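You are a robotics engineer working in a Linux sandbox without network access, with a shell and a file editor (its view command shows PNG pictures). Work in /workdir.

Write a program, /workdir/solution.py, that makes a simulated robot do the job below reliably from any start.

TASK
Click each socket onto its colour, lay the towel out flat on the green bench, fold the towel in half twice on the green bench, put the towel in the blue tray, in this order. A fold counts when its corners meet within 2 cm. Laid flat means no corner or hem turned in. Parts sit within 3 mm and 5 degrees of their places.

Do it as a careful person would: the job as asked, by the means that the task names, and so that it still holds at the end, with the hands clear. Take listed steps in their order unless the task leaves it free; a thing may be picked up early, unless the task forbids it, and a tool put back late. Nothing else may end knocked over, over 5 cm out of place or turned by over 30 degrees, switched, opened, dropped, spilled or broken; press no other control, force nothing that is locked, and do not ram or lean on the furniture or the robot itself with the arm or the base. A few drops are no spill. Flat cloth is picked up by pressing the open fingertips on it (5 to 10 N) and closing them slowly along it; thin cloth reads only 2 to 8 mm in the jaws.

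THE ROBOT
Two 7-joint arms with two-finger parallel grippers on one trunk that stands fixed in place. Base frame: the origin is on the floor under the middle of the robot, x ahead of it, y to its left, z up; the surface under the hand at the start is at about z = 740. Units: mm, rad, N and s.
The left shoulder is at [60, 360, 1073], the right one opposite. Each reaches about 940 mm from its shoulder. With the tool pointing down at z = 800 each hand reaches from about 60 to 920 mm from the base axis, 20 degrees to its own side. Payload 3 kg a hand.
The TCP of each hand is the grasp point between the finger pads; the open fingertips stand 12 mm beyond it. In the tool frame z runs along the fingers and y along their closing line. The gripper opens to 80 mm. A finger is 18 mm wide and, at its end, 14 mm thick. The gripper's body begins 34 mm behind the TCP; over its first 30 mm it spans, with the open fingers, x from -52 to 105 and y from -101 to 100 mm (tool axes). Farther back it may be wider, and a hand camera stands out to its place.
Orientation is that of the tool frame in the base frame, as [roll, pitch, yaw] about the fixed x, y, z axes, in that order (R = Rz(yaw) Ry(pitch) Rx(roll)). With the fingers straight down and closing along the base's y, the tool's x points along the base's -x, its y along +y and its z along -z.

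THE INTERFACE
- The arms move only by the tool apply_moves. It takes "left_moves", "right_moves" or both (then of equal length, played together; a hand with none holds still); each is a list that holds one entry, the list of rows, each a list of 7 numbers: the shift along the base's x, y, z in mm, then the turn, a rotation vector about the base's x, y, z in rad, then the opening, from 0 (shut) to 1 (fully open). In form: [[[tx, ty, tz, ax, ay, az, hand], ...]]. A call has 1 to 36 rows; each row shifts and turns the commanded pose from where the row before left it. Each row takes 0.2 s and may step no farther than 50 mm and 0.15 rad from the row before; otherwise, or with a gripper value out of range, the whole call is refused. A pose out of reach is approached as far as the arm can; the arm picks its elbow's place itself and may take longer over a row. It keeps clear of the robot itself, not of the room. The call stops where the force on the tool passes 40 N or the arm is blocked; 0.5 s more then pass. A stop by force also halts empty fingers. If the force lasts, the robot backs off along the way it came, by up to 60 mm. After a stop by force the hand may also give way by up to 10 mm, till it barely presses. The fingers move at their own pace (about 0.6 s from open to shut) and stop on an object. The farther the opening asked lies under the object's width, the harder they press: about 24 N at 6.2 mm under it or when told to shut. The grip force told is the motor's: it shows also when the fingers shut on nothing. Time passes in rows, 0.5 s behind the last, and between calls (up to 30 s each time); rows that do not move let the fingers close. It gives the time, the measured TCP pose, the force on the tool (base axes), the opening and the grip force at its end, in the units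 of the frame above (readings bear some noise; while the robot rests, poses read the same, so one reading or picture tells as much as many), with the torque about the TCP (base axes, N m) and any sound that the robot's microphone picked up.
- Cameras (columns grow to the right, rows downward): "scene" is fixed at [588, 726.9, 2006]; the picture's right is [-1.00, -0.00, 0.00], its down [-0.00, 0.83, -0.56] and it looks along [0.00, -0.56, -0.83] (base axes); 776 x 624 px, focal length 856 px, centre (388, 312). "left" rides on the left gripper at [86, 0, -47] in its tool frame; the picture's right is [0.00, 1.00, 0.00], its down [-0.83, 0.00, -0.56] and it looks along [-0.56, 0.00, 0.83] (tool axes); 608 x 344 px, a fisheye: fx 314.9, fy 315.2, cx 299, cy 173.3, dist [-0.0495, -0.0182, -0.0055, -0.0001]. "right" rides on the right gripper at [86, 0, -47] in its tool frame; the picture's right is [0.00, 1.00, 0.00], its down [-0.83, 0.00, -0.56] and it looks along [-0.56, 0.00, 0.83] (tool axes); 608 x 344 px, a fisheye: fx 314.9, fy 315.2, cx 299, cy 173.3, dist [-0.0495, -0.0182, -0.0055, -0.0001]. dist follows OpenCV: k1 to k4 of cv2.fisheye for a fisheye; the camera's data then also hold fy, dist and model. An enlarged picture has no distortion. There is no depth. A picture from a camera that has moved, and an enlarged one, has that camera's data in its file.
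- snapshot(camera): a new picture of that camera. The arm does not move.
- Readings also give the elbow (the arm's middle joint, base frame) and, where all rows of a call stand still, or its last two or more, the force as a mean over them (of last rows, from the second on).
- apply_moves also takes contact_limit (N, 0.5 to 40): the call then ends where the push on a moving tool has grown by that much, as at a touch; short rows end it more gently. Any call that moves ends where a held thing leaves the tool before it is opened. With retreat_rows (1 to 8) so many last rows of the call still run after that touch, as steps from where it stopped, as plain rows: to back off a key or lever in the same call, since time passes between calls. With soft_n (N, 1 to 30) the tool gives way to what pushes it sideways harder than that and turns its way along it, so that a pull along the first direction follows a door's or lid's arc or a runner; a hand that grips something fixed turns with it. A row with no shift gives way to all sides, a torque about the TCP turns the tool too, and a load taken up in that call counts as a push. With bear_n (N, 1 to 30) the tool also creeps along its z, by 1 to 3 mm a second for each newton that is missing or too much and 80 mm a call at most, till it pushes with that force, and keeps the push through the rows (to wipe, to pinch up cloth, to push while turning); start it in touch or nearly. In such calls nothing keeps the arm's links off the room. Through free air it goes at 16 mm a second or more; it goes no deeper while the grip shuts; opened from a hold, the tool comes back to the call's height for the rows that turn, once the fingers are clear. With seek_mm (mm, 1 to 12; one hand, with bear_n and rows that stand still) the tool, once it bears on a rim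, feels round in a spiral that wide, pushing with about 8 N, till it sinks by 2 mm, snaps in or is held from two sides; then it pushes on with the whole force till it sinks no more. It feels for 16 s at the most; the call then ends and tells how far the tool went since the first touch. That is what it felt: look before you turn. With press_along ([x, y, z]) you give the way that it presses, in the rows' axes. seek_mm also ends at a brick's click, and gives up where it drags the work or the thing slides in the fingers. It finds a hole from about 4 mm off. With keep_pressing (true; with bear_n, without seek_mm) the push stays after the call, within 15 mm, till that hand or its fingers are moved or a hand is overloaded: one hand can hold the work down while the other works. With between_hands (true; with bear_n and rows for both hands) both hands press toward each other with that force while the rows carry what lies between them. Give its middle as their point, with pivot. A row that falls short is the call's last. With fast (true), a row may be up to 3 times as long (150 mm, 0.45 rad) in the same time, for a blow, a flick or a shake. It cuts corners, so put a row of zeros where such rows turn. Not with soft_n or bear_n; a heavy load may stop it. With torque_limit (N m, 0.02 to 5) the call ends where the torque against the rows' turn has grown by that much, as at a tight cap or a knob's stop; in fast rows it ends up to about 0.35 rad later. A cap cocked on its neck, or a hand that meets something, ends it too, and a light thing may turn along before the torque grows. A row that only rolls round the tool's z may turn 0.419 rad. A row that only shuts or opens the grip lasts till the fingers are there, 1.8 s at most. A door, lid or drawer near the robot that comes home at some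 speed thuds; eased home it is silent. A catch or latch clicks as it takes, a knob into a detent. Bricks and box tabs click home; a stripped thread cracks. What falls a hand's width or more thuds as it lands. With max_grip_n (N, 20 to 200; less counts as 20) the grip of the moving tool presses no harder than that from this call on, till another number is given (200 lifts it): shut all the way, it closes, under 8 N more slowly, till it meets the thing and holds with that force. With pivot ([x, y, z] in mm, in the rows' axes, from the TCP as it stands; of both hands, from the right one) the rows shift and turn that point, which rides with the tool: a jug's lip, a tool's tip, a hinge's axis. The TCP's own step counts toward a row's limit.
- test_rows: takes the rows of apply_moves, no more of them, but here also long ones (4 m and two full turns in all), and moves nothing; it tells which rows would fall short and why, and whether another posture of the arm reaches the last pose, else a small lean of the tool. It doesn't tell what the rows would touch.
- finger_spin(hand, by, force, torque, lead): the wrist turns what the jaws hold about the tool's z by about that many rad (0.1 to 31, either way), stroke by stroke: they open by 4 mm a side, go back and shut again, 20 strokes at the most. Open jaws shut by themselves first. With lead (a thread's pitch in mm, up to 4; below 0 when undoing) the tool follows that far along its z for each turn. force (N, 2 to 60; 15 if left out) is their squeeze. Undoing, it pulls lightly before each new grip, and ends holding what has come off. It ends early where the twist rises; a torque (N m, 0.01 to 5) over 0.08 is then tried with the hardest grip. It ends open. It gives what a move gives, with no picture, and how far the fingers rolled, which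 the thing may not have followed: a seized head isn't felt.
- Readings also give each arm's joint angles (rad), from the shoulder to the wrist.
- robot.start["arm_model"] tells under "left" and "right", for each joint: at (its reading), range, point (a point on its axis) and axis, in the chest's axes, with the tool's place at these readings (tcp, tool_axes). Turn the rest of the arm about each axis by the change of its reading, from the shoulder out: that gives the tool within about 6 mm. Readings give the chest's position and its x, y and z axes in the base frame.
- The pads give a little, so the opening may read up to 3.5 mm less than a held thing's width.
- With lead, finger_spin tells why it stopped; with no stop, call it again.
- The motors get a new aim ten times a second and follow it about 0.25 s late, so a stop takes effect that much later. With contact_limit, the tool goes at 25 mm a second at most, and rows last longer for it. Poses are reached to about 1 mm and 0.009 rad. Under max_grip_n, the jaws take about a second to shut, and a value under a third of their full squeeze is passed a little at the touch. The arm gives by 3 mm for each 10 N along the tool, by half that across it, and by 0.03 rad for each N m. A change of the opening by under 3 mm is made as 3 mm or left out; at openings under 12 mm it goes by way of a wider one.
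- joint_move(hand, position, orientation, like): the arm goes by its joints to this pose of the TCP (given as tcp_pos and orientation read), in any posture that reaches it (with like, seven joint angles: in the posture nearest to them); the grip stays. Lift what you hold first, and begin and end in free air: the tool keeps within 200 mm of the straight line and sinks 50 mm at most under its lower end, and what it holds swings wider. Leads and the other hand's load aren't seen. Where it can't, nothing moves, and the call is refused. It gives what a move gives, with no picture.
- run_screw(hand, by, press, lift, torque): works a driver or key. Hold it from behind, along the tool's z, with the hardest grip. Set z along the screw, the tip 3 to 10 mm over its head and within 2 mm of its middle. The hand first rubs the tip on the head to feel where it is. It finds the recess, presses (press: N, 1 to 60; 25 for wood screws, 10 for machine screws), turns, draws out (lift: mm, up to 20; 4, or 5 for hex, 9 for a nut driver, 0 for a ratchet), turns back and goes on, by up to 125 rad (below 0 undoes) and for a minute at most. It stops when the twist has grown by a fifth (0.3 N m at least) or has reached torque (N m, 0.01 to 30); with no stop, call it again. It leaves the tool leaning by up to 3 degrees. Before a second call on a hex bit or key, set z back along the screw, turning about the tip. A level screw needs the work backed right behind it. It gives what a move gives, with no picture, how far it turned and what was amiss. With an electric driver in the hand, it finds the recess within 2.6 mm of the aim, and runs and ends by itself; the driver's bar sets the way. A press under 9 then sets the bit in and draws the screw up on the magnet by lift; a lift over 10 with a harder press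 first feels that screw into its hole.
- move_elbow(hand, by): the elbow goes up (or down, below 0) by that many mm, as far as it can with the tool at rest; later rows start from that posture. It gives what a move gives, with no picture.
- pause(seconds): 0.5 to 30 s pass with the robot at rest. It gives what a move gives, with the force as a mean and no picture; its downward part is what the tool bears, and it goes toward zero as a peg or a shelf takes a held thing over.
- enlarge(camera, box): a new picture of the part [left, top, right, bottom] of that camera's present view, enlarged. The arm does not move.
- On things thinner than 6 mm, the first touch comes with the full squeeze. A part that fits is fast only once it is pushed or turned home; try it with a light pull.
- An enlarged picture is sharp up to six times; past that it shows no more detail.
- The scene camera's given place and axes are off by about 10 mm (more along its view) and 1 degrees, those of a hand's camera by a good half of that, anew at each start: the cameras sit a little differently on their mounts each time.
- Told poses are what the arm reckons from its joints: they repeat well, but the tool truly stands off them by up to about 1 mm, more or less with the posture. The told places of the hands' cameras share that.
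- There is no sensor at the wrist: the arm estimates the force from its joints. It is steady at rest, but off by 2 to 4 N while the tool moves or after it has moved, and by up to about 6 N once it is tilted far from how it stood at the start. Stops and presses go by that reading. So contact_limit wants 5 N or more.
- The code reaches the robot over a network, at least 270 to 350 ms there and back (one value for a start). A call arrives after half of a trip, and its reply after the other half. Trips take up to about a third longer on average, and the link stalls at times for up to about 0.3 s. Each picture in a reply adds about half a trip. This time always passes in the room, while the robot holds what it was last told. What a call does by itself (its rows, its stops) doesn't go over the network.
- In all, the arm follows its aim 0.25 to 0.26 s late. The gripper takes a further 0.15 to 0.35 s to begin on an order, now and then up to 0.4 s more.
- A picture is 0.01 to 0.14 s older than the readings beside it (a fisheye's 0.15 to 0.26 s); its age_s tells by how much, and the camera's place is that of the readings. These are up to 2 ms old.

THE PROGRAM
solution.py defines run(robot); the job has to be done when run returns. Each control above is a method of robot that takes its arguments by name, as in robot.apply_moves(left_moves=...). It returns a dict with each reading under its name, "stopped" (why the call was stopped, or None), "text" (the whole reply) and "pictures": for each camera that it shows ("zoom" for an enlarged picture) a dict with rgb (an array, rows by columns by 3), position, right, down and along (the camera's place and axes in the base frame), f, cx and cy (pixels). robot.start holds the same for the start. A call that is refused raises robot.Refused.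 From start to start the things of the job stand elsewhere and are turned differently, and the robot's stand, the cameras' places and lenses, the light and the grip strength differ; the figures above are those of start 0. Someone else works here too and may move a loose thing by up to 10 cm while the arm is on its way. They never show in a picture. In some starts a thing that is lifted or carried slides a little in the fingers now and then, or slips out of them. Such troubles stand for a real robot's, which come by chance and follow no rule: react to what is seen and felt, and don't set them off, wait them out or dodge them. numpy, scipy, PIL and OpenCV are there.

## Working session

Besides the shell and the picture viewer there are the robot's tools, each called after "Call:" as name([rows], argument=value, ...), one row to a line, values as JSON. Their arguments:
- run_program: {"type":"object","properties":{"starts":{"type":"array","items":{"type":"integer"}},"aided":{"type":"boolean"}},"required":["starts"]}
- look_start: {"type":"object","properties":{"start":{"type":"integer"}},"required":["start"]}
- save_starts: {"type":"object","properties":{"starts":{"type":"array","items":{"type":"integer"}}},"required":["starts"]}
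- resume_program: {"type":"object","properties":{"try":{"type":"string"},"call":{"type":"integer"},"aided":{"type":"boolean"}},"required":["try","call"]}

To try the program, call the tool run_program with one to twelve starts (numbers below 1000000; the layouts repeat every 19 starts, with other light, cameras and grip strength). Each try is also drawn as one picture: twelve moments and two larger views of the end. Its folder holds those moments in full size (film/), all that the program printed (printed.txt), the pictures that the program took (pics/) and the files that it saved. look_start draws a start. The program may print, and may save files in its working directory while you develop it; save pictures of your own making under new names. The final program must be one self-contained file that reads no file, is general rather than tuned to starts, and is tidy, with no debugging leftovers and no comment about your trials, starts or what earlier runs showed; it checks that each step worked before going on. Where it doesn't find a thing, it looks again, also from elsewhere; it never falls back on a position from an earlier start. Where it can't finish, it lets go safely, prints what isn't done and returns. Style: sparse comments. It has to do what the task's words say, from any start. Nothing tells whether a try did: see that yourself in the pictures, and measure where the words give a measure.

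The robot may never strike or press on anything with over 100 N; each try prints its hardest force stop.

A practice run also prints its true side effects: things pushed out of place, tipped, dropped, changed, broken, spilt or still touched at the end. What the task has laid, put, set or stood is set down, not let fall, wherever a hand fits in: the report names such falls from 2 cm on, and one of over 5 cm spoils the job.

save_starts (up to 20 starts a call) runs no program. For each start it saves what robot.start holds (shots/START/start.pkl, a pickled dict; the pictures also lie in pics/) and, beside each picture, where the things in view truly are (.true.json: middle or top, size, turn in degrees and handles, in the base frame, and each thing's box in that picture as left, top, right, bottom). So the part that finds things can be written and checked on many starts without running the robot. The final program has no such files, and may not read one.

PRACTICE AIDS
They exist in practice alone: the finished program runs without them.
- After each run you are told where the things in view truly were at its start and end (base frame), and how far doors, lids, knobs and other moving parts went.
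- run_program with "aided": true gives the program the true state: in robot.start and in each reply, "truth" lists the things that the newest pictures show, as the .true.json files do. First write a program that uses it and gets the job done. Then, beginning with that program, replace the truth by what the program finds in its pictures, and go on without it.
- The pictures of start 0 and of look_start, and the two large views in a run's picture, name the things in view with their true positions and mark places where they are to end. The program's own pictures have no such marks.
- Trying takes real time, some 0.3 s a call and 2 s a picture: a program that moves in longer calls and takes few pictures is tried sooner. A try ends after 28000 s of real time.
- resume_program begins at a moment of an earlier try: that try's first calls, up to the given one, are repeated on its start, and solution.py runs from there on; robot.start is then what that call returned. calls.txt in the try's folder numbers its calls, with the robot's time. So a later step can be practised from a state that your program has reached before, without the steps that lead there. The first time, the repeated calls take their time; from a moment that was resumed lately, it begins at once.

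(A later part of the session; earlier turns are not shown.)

```bash
cd /workdir; diff <(sed -n '/^class TowelJob/,/^def run/p' runs/057_start380/solution.py) <(sed -n '/^class TowelJob/,/^def run/p' runs/068_start383/solution.py) | grep -c .; for r in 057_start393 057_start381 068_start422 068_start434 068_start436; do echo $r; grep -m1 -A12 '^## fold 2' runs/$r/log.txt | cut -c1-200 | tail -9; done; pip list 2>/dev/null | grep -i -E 'mujoco|numba|torch|jax|warp|taichi'; which gcc g++ cc
```

```text
135
057_start393
  #381 t=755 2  (r [519.9,-91.5,766.3] (-2 3 2) 55.90 0)  
  #382 t=757 3 {'contact_limit': 9} (r [519.4,-90.2,755.9] (-2 2 4) 55.90 0)  
  #383 t=766 11 {'bear_n': 7} (r [520.2,-90.1,754.6] (-2 1 7) 6.20 5)  
  #384 t=767 4 {'max_grip_n': 60} (r [520.2,-90.1,754.6] (-2 1 7) 6.20 5)  
  #385 t=774 3 {'max_grip_n': 200} (r [520.0,-89.9,754.6] (0 0 5) 5.70 8)  
pinched (5.70)
  #386 t=776 5  (r [524.5,-82.0,813.4] (-1 1 2) 5.70 7)  
  #387 t=778 5  (l [610.6,44.0,761.9] (1 0 0) 75.90 0)  
  #388 v109_take_both_layers left
057_start381
  #435 t=911 2  (r [434.3,-289.9,767.4] (2 1 -1) 55.90 0)  
  #436 t=912 3 {'contact_limit': 9} (r [435.6,-289.8,755.9] (0 0 1) 55.90 0)  
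  #437 t=917 11 {'bear_n': 7} (r [436.2,-289.2,754.5] (0 2 16) 3.80 29)  
pinched (3.80)
  #438 t=919 5  (r [440.1,-281.5,820.7] (2 1 1) 3.80 29)  
  #439 t=921 5  (l [530.8,-154.4,762.5] (-1 1 2) 76.10 0)  
  #440 v119_take_both_layers left
v119_take_both_layers
  #441 t=928 13  (l [530.8,-154.4,762.4] (-2 1 1) 5.30 31)  
068_start422
  #161 t=351 2  (r [515.0,-129.8,766.4] (0 -1 0) 70.00 0)  
  #162 t=353 3 {'contact_limit': 9} (r [514.0,-129.8,755.8] (-1 0 0) 70.00 0)  
  #163 t=362 13 {'bear_n': 7} (r [515.0,-128.0,754.0] (0 0 7) 3.20 2)  
  #164 t=364 4 {'max_grip_n': 60} (r [515.0,-128.0,754.0] (0 0 7) 3.20 3)  
  #165 t=371 3 {'max_grip_n': 200} (r [515.4,-128.1,754.2] (-1 1 -2) 3.20 8)  
pinched (3.20)
  #166 t=388 7  (r [515.4,-128.1,754.4] (0 1 -2) 60.50 0)  
  #167 t=390 3  (r [513.7,-131.4,769.2] (0 2 0) 78.50 0)  
  #168 t=390 1  (r [514.4,-129.8,766.2] (-2 0 -2) 78.50 0)  
068_start434
  #151 t=370 2  (r [433.3,-161.1,766.8] (2 0 0) 69.90 0)  
  #152 t=372 3 {'contact_limit': 9} (r [432.8,-160.4,755.8] (2 0 2) 69.90 0)  
  #153 t=382 13 {'bear_n': 7} (r [433.6,-159.1,754.0] (3 0 7) 1.50 40)  
pinched (1.50)
  #154 t=386 7  (r [433.6,-159.3,754.4] (2 -1 0) 60.30 0)  
  #155 t=387 3  (r [431.9,-160.7,770.7] (2 -1 -1) 78.30 0)  
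  #156 t=388 1  (r [432.4,-161.1,766.4] (2 -2 1) 78.30 0)  
  #157 t=390 3 {'contact_limit': 9} (r [433.0,-160.4,756.0] (2 0 2) 78.30 0)  
  #158 t=399 14 {'bear_n': 8} (r [433.4,-159.8,754.2] (3 1 5) 4.50 5)  
068_start436
  #170 t=418 2  (r [436.8,-244.2,766.1] (0 -1 0) 69.80 0)  
  #171 t=420 3 {'contact_limit': 9} (r [436.0,-244.2,755.4] (0 0 -1) 69.80 0)  
  #172 t=424 13 {'bear_n': 7} (r [436.1,-243.8,754.2] (0 -1 4) 2.50 27)  
pinched (2.50)
  #173 t=428 7  (r [436.3,-244.1,754.4] (-1 0 -1) 60.10 0)  
  #174 t=430 3  (r [436.0,-244.1,771.6] (0 0 -2) 78.10 0)  
  #175 t=431 1  (r [436.6,-244.7,766.2] (0 0 -1) 78.10 0)  
  #176 t=432 3 {'contact_limit': 9} (r [436.3,-244.7,755.6] (0 0 -1) 78.10 0)  
  #177 t=437 14 {'bear_n': 8} (r [436.5,-243.6,754.1] (0 -1 7) 9.70 25)  which: no gcc in (/usr/local/sbin:/usr/local/bin:/usr/sbin:/usr/bin:/sbin:/bin)
which: no g++ in (/usr/local/sbin:/usr/local/bin:/usr/sbin:/usr/bin:/sbin:/bin)
which: no cc in (/usr/local/sbin:/usr/local/bin:/usr/sbin:/usr/bin:/sbin:/bin)
```

```bash
cd /workdir; ls runs | tail -40 | tr '\n' ' '; for d in $(ls -d runs/05[89]* runs/06[0-7]* runs/*resume* 2>/dev/null); do echo "== $d"; grep -E '^VARIANT|^BENCH|^TRAY|^spine|^SETTLED' $d/log.txt | cut -c1-220; done
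```

```text
051_start408 052_start408 053_start408 054_start408 055_start408 056_start408 057_start380 057_start381 057_start383 057_start393 057_start396 057_start398 057_start401 057_start405 057_start409 057_start410 057_start413 057_start416 058_start408 059_start408 060_start408 061_start408 062_start408 063_start408 064_start408 065_start408 066_start408 067_start408 068_start383 068_start409 068_start420 068_start422 068_start423 068_start425 068_start427 068_start429 068_start431 068_start433 068_start434 068_start436 == runs/058_start408
VARIANT {'strip': 1, 'W': 56, 'lift': [(0, 12), (40, 20)], 'path': ((-260, 25), (-170, 60), (-70, 60), (20, 40), (44, 14))} /workdir/runs/058_start408
BENCH u (-7 1 -1 -10) v (5 1 -1 3) z (5 5 1 1) max 12
spine 14.70 56 v011_scoop open 0.23 z [1, 5, 6, 1] d [4, 11, 5, 10, 11, 11]
TRAY u (-19 0 0 0) v (4 0 0 2) z (9 11 7 5) max 19
== runs/059_start408
VARIANT {'order': [1, 2, 3, 0], 'corner': 1, 'W': 60, 'lift': [(0, 12), (30, 25)], 'path': ((-230, 50), (-130, 60), (0, 60), (70, 40), (105, 14))} /workdir/runs/059_start408
BENCH u (-7 1 -1 -10) v (5 1 -1 3) z (5 5 1 1) max 12
spine 3.80 60 v003_scoop open 0.23 z [1, 5, 5, 1] d [5, 8, 4, 9, 12, 8]
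== runs/060_start408
VARIANT {'order': [1, 2, 3, 0], 'corner': 1, 'W': 60, 'lift': [(0, 12), (30, 25)], 'path': ((-230, 50), (-130, 60), (0, 60), (70, 40), (105, 14))} /workdir/runs/060_start408
BENCH u (-7 1 -1 -10) v (5 1 -1 3) z (5 5 1 1) max 12
spine 3.80 60 v003_scoop open 0.23 z [1, 5, 5, 1] d [6, 8, 4, 10, 12, 8]
TRAY u (-6 -1 1 -5) v (-2 -6 6 13) z (11 10 5 5) max 20
== runs/061_start408
VARIANT {'W': 52, 'in': 24, 'pin': 8, 'tilt': 0.03, 'pull': 18, 'N': 6, 'n': 2}
== runs/062_start408
VARIANT {'order': [1, 2, 3, 0], 'corner': 1, 'side': 20, 'W': 54, 'lift': [(0, 12), (30, 25)], 'path': ((-230, 60), (-130, 80), (0, 80), (70, 50), (105, 14))} /workdir/runs/062_start408
BENCH u (-7 1 -1 -10) v (5 1 -1 3) z (5 5 1 1) max 12
spine 8.40 54 v003_scoop open 0.23 z [1, 5, 4, 1] d [4, 9, 3, 10, 11, 10]
TRAY u (-19 -1 1 -5) v (-3 -5 5 11) z (11 11 6 5) max 22
== runs/063_start408
VARIANT {'order': [1, 2, 3, 0], 'hang': 1, 'W': 56, 'lift': [(0, 12), (-10, 70), (-50, 140), (-70, 200)], 'path': ((-190, 190), (-150, 160), (-100, 135), (-60, 105), (-25, 70), (10, 40), (50, 14)), 'looks': (1, 3, 5, 7, 
BENCH u (-7 1 -1 -10) v (5 1 -1 3) z (5 5 1 1) max 12
spine 14.70 56 v002_scoop open 0.23 z [1, 5, 6, 1] d [4, 9, 5, 9, 11, 9]
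TRAY u (-16 0 0 2) v (0 0 0 -32) z (9 10 5 5) max 36
== runs/064_start408
VARIANT {'order': [1, 2, 3, 0], 'W': 38, 'lift': [(0, 8), (40, 12)], 'path': ((-240, 14), (-160, 42), (-90, 42), (20, 30), (58, 12)), 'looks': (1, 3, 4, 5)} /workdir/runs/064_start408
BENCH u (-7 1 -1 -10) v (5 1 -1 3) z (5 5 1 1) max 12
spine 14.00 38 v002_scoop open 0.25 z [1, 5, 5, 1] d [5, 8, 4, 8, 11, 8]
TRAY u (-19 0 0 1) v (11 1 -1 2) z (8 11 7 5) max 22
== runs/065_start408
VARIANT {'order': [1, 2, 3, 0], 'W': 78, 'stops': (54, 32), 'lift': [(0, 8), (40, 12)], 'path': ((-240, 14), (-160, 45), (-90, 45), (10, 30), (38, 12)), 'looks': (1, 4)} /workdir/runs/065_start408
BENCH u (-7 1 -1 -10) v (5 1 -1 3) z (5 5 1 1) max 12
spine 9.80 [555.9,-121.9,756.9]
TRAY u (-7 -1 1 2) v (3 1 -1 4) z (32 38 37 36) max 10
== runs/066_start408
VARIANT {'order': [1, 2, 3, 0], 'W': 78, 'lift': [(0, 8), (40, 15)], 'path': ((-250, 25), (-175, 66), (-80, 66), (10, 42), (40, 14)), 'looks': (1, 3, 4, 5)} /workdir/runs/066_start408
BENCH u (-7 1 -1 -10) v (5 1 -1 3) z (5 5 1 1) max 12
spine 8.40 [555.0,-121.8,755.1]
TRAY u (-6 -1 1 8) v (2 1 -1 -1) z (11 10 7 5) max 15
== runs/067_start408
VARIANT {'order': [1, 2, 3, 0], 'W': 78, 'settle': 45, 'lift': [(0, 8), (10, 15)], 'path': ((-250, 25), (-175, 66), (-80, 66), (10, 42), (40, 14)), 'looks': (3,)} /workdir/runs/067_start408
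BENCH u (-7 1 -1 -10) v (5 1 -1 3) z (5 5 1 1) max 12
spine 8.80 [555.8,-122.5,756.2]
SETTLED u (-5 0 0 -7) v (5 0 0 7) z (5 5 1 1) max 10
spine 9.40 [567.4,-145.8,754.9]
TRAY u (-14 0 0 -2) v (-2 0 0 4) z (11 12 6 5) max 14
```

```bash
cd /workdir; wc -l src/*; ls dev; ls -d runs/* 2>/dev/null | tail -5; ls
```

```text
    89 src/10_head.py
   170 src/20_view.py
   162 src/30_rail.py
   134 src/40_sockets.py
   206 src/50_arms.py
   474 src/60_socket_job.py
   126 src/70_cloth.py
    88 src/75_tray.py
   593 src/80_towel_job.py
    19 src/90_run.py
  2061 total
a1.py
a2.py
ap.py
base.py
br.py
brief.sh
build.sh
cal.pkl
corn.py
curl.npy
curl.py
dry.py
ed.py
f2.py
hooks.py
last.sh
layouts.py
lays.py
ld.py
lg.sh
lr.sh
m0.png
m1.png
m2.png
m3.png
m4.png
mix.py
mkst.py
mock.py
mont.py
old_80.py
pics.py
pk.py
pk2.py
q.py
q2.py
red.py
res.sh
rv.sh
show.py
socks.pkl
src_042
src_047
src_050
state.py
states.txt
states_strip.txt
stub.py
sum.sh
surveys.pkl
sv.py
t.py
tab.py
tb.sh
tf.sh
v.png
x1.py
x10.py
x11.py
x12.py
x13.py
x14.py
x15.py
x16.py
x17.py
x18.py
x2.py
x20.py
x21.py
x22.py
x23.py
x24.py
x25.py
x26.py
x27.py
x28.py
x3.py
x4.py
x5.py
x6.py
x7.py
x8.py
x9.py
x_core.py
xc.py
xp.py
xr.py
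xt.py
runs/068_start429
runs/068_start431
runs/068_start433
runs/068_start434
runs/068_start436
dev
pics
runs
shots
solution.py
src
start0
```

```bash
cd /workdir; cat src/10_head.py src/50_arms.py src/90_run.py; cat dev/build.sh
```

```text
"""Clicks the sockets onto their rail, then spreads the towel, folds it twice and lays it in the tray.

Units are mm, rad and N in the robot's base frame.
"""
from itertools import islice, permutations, product, zip_longest

import cv2
import numpy as np
from scipy.ndimage import gaussian_filter1d, minimum_filter1d
from scipy.optimize import least_squares
from scipy.spatial.transform import Rotation

HANDS = ("left", "right")
SIDE = {"left": 1, "right": -1}
BENCH = 740.0
UP = np.array([0.0, 0.0, 1.0])
DOWN = np.diag([-1.0, 1.0, -1.0])
SQUARE = np.array([[1.0, 1], [-1, 1], [-1, -1], [1, -1]])


class Trouble(Exception):
    """A step did not work out; it may be tried again."""


def other_hand(hand):
    return HANDS[hand == "left"]


def rot(vector):
    return Rotation.from_rotvec(vector).as_matrix()


def rotvec(matrix):
    return Rotation.from_matrix(matrix).as_rotvec()


def tool(yaw=0.0, pitch=0.0):
    """Fingers down, turned by yaw; a positive pitch lifts the camera."""
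    return rot([0, 0, yaw]) @ rot([0, pitch, 0]) @ DOWN


def norm(v):
    return float(np.linalg.norm(v))


def unit(v):
    v = np.asarray(v, float)
    return v / (np.linalg.norm(v, axis=-1, keepdims=True) + 1e-12)


def at(xy, z):
    return np.array([xy[0], xy[1], z], float)


def heading(v):
    return float(np.arctan2(v[1], v[0]))


def way(angle):
    return np.array([np.cos(angle), np.sin(angle)])


def across(v):
    return np.array([-v[1], v[0]])


def wrap(angle):
    return (angle + np.pi) % (2 * np.pi) - np.pi


def frame_along(z, x=(1.0, 0.0, 0.0)):
    """A frame with the given z axis whose x axis is as near to x as can be."""
    z = unit(z)
    y = np.cross(z, x)
    if norm(y) < 1e-6:
        y = np.cross(z, [0, 1.0, 0])
    y = unit(y)
    return np.column_stack([np.cross(y, z), y, z])


def turn_between(a, b):
    """The least turn, as a rotation vector, that takes direction a to direction b."""
    return unit(np.cross(a, b)) * np.arccos(np.clip(a @ b, -1, 1))


def box_corners(low, high):
    return np.array([[x, y, z] for x in (low[0], high[0]) for y in (low[1], high[1]) for z in (low[2], high[2])], float)


# ---------------------------------------------------------------- the arms

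def bearing(hand, p):
    return heading([p[0] - 60, p[1] - 360 * SIDE[hand]])


def wrist_angle(hand, p, yaw):
    """The yaw as the wrist would turn to it, and how far that is from the middle of its range."""
    middle = bearing(hand, p) - 0.785 * SIDE[hand]
    return middle + wrap(yaw - middle), abs(wrap(yaw - middle))


def lean_and_yaw(hand, p, axes):
    lean = turn_between(-UP, axes[:, 2])
    return np.r_[lean, wrist_angle(hand, p, heading(-(rot(-lean) @ axes)[:, 0]))[0]]


def skeleton(hand, p, axes):
    """Balls (x, y, z, radius) that stand for an arm with its elbow up, and how far its wrist is from its shoulder."""
    shoulder = np.array([60.0, 360 * SIDE[hand], 1073])
    flange = p - 207 * axes[:, 2]
    wrist = flange + 88 * unit(np.cross(axes[:, 2], np.cross(shoulder - flange, axes[:, 2])))
    span = norm(wrist - shoulder)
    along = np.clip((span ** 2 + 327 ** 2 - 393 ** 2) / (2 * span), -327, 327)
    frame = frame_along(wrist - shoulder, UP)
    elbow = shoulder + frame @ [np.sqrt(327 ** 2 - along ** 2), 0, along]
    limbs = ((p + axes @ [0, -75, -65], p + axes @ [0, 75, -65], 32), (p, p + axes @ [85, 0, -80], 30),
             (p - 130 * axes[:, 2], p - 230 * axes[:, 2], 55), (flange, wrist, 62), (wrist, elbow, 72), (elbow, shoulder, 70))
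    return np.concatenate([np.c_[np.linspace(a, b, 8), [radius] * 8] for a, b, radius in limbs]), span


def in_reach(hand, p, axes, margin=0.0):
    return 228 + margin < skeleton(hand, p, axes)[1] < 703 - margin


def eased(hand, p, axes):
    """The pose, leaned as little as will do, so that the wrist is neither too far from the shoulder nor too near."""
    hinge = at(across(way(bearing(hand, p))), 0)
    for lean in sorted(np.arange(-0.7, 0.71, 0.05), key=abs):
        if 245 < skeleton(hand, p, rot(lean * hinge) @ axes)[1] < 690:
            return p, rot(lean * hinge) @ axes
    return p, axes


def arms_apart(poses):
    """The least distance between the arms at these poses."""
    a, b = (skeleton(hand, *poses[hand][:2])[0] for hand in HANDS)
    return (np.linalg.norm(a[:, None, :3] - b[:, :3], axis=2) - a[:, 3:] - b[:, 3]).min()


def clearance(p, axes, opening, obstacles):
    """The least distance of the gripper from the bench and from a cloud of points."""
    gap = opening / 2
    boxes = np.array([[[-9, gap, -20], [9, gap + 15, 12.5]], [[-13, gap, -34], [13, gap + 30, -17]],
                      [[-24, 0, -150], [24, 102, -34]], [[-52, 0, -150], [-24, 50, -49]],
                      [[24, 0, -150], [96, 30, -50]], [[24, 0, -150], [106, 30, -62]]])
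    local = (obstacles - p) @ axes
    local[:, 1] = np.abs(local[:, 1])
    outside = np.maximum(np.maximum(boxes[:, :1] - local, local - boxes[:, 1:]), 0)
    corners = np.concatenate([box_corners(low * [1, 0, 1] - high * [0, 1, 0], high) for low, high in boxes])
    return min(np.linalg.norm(outside, axis=2).min(initial=99), (p + corners @ axes.T)[:, 2].min() - BENCH + 3)


class Arms:
    """Both arms and the cameras. A goal is (position, axes, opening in mm); None or nothing keeps what is."""

    def __init__(self, robot):
        self.robot, self.now = robot, robot.start
        self.opening = {hand: min(80.0, self.width(hand)) for hand in HANDS}
        self.mounts = {camera: np.zeros(6) for camera in ("scene",) + HANDS}
        self.eyes = {}
        for hand in HANDS:
            p, axes = self.pose(hand)
            eye, eye_axes = camera_pose(robot.start["pictures"][hand])
            self.eyes[hand] = (axes.T @ (eye - p), axes.T @ eye_axes)

    def pose(self, hand):
        return self.tcp(hand), Rotation.from_euler("xyz", self.now[hand + "_orientation"]).as_matrix()

    def tcp(self, hand):
        return np.array(self.now[hand + "_tcp_pos"], float)

    def width(self, hand):
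        return self.now[hand + "_gripper_width"]

    def plan(self, goals, step):
        goals = {hand: g if isinstance(g, list) else [g] for hand, g in goals.items()}
        state = {hand: (*self.pose(hand), self.opening[hand]) for hand in goals}
        rows = {hand: [] for hand in goals}
        for legs in zip(*goals.values()):
            spans, count = {}, 1
            for hand, leg in zip(goals, legs):
                old = state[hand]
                new = state[hand] = tuple(o if n is None else n for o, n in zip(old, (*leg, None, None, None)))
                a, b = lean_and_yaw(hand, *old[:2]), lean_and_yaw(hand, *new[:2])
                spans[hand] = (new[0] - old[0], a, b)
                count = max(count, norm(new[0] - old[0]) / step, (norm(b[:3] - a[:3]) + abs(b[3] - a[3])) / 0.14)
            count = int(np.ceil(count))
            for hand, (shift, a, b) in spans.items():
                turns = [rot(q[:3]) @ tool(q[3]) for q in np.linspace(a, b, count + 1)]
                rows[hand] += [[*shift / count, *rotvec(s @ r.T), state[hand][2] / 80] for r, s in zip(turns, turns[1:])]
        return rows

    def play(self, rows, **options):
        """Plays the rows; gives the reason if they were stopped."""
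        for first in range(0, len(next(iter(rows.values()))), 36):
            part = {hand: [[float(x) for x in row] for row in r[first:first + 36]] for hand, r in rows.items()}
            self.now = self.robot.apply_moves(**{hand + "_moves": [r] for hand, r in part.items()}, **options)
            self.opening.update({hand: 80 * r[-1][6] for hand, r in part.items()})
            if self.now["stopped"]:
                return self.now["stopped"]
        return None

    def move(self, goals, step=45.0, **options):
        return self.play(self.plan(goals, step), **options)

    def go(self, hand, *goals, step=45.0):
        """A move of one hand that has to arrive."""
        self.travel({hand: list(goals)}, step)

    def travel(self, goals, step=45.0):
        ends = {hand: [goal[0] for goal in legs if goal[0] is not None][-1] for hand, legs in goals.items()}
        for _ in range(2):
            stopped = self.move(goals, step)
            miss = max(norm(self.tcp(hand) - end) for hand, end in ends.items())
            if stopped or miss < 3 or miss > 20:
                break
            goals = {hand: (end,) for hand, end in ends.items()}
        if stopped or miss > 6:
            raise Trouble(f"a hand did not get through: {stopped or 'out of reach'}")

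    def grip(self, hands, openings, **options):
        return self.play({hand: [[0] * 6 + [o / 80] for o in openings] for hand in hands}, **options)

    def wait(self, seconds):
        self.now = self.robot.pause(seconds=seconds)

    def reaches(self, hand, *goals):
        """Whether the last goal is in reach by way of the others."""
        steps = np.array(self.plan({hand: list(goals)}, 45.0)[hand])
        rows = []
        for part in np.array_split(steps, min(len(steps), 36)):
            turn = np.linalg.multi_dot([np.eye(3)] + [rot(row[3:6]) for row in part[::-1]])
            rows.append([float(x) for x in (*part[:, :3].sum(0), *rotvec(turn), 1)])
        try:
            return "would fall short" not in self.robot.test_rows(**{hand + "_moves": [rows]})["text"]
        except self.robot.Refused:
            return False

    def rise(self, hand, z):
        if self.tcp(hand)[2] < z:
            self.move({hand: (at(self.tcp(hand), z),)})

    def park(self, *hands):
        """Takes hands up and aside, out of each other's way."""
        self.move({hand: [(at(self.tcp(hand), max(self.tcp(hand)[2], BENCH + 150)),),
                          (at((400, 560 * SIDE[hand]), BENCH + 330), tool(), 80)] for hand in hands})

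    def straighten(self, hand):
        """Brings an arm whose elbow has wandered back to the upright posture; the hand has to be in free air."""
        p, axes = self.pose(hand)
        joints, side, aim = self.now[hand + "_joint angles"], SIDE[hand], bearing(hand, p)
        elbow = skeleton(hand, p, axes)[0][39, :3]
        if norm(elbow - self.now[hand + "_elbow"]) < 60 and abs(joints[2]) < 1.2:
            return
        lean = np.arctan2((elbow[:2] - [60, 360 * side]) @ way(aim), elbow[2] - 1073) - 0.255
        like = [-side * aim, lean, 0, joints[3], 0, np.pi - lean - joints[3], side * (lean_and_yaw(hand, p, axes)[3] - aim)]
        try:
            self.now = self.robot.joint_move(hand=hand, position=p.tolist(), orientation=self.now[hand + "_orientation"],
                                             like=[float(q) for q in like])
        except self.robot.Refused as refused:
            note("REFUSED", refused)
            self.now = self.robot.move_elbow(hand=hand, by=300)
        note("straightened", hand, np.array(joints), np.array(self.now[hand + "_joint angles"]), norm(elbow - self.now[hand + "_elbow"]))

    def viewpoint(self, hand, point, yaw, pitch, distance):
        """The pose from which the hand's camera looks straight at a point."""
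        axes = tool(yaw, pitch)
        eye, eye_axes = self.eyes[hand]
        return point - axes @ (eye + distance * eye_axes[:, 2]), axes

    def look(self, camera, point, radius):
        """An enlarged picture of a ball round a point, with the fingers marked as hiding what is behind them."""
        picture = self.robot.start["pictures"][camera]
        eye, eye_axes = camera_pose(picture)
        if camera in HANDS:
            p, axes = self.pose(camera)
            eye, eye_axes = p + axes @ self.eyes[camera][0], axes @ self.eyes[camera][1]
        q = (point - eye) @ eye_axes
        off = np.arctan2(norm(q[:2]), q[2])
        off = off * (1 + picture["dist"][0] * off ** 2) if camera in HANDS else np.tan(off)
        size = np.array(picture["rgb"].shape[1::-1])
        half = picture["f"] * np.arctan2(radius, norm(q))
        middle = np.clip([picture["cx"], picture["cy"]] + picture["f"] * off * unit(q[:2]), 10, size - 10)
        box = np.r_[np.maximum(middle - half, 0), np.minimum(middle + half, size)]
        reply = self.robot.enlarge(camera=camera, box=[int(b) for b in box])
        view = View(reply["pictures"]["zoom"], camera, self.mounts[camera])
        if camera in HANDS:
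            gap, margin = self.width(camera) / 2, 0.5 if self.mounts[camera].any() else 6.0
            finger = np.r_[box_corners([-9 - margin, gap - margin, -20], [9 + margin, gap + 15 + margin, 12 + margin]),
                           box_corners([-14, gap + 10, -40], [14, gap + 36, -34])]
            for side in (1, -1):
                view.hide(p + finger * [1, side, 1] @ axes.T)
        return view




# ---------------------------------------------------------------- the job

def run(robot):
    arms = Arms(robot)
    sockets = SocketJob(arms)
    try:
        sockets.run()
    except Trouble as trouble:
        print(f"Not done: the sockets ({trouble}) and the towel.")
    else:
        towel = TowelJob(arms, sockets.rail, sockets.board)
        for name, step in (("the towel", towel.run), ("putting the tray back", towel.return_tray)):
            try:
                step()
            except Trouble as trouble:
                print(f"Not done: {name} ({trouble}).")
    arms.park(*HANDS)
#!/bin/bash
# build.sh [experiment.py] -> development build with hooks;  build.sh final -> clean file
cd /workdir
if [ "$1" = final ]; then cat src/[0-9]*.py | grep -v '^ *note(' > solution.py; else cat src/[0-9]*.py $1 dev/hooks.py > solution.py; fi
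python3 -c "import ast;ast.parse(open('solution.py').read())" && wc -l solution.py
```

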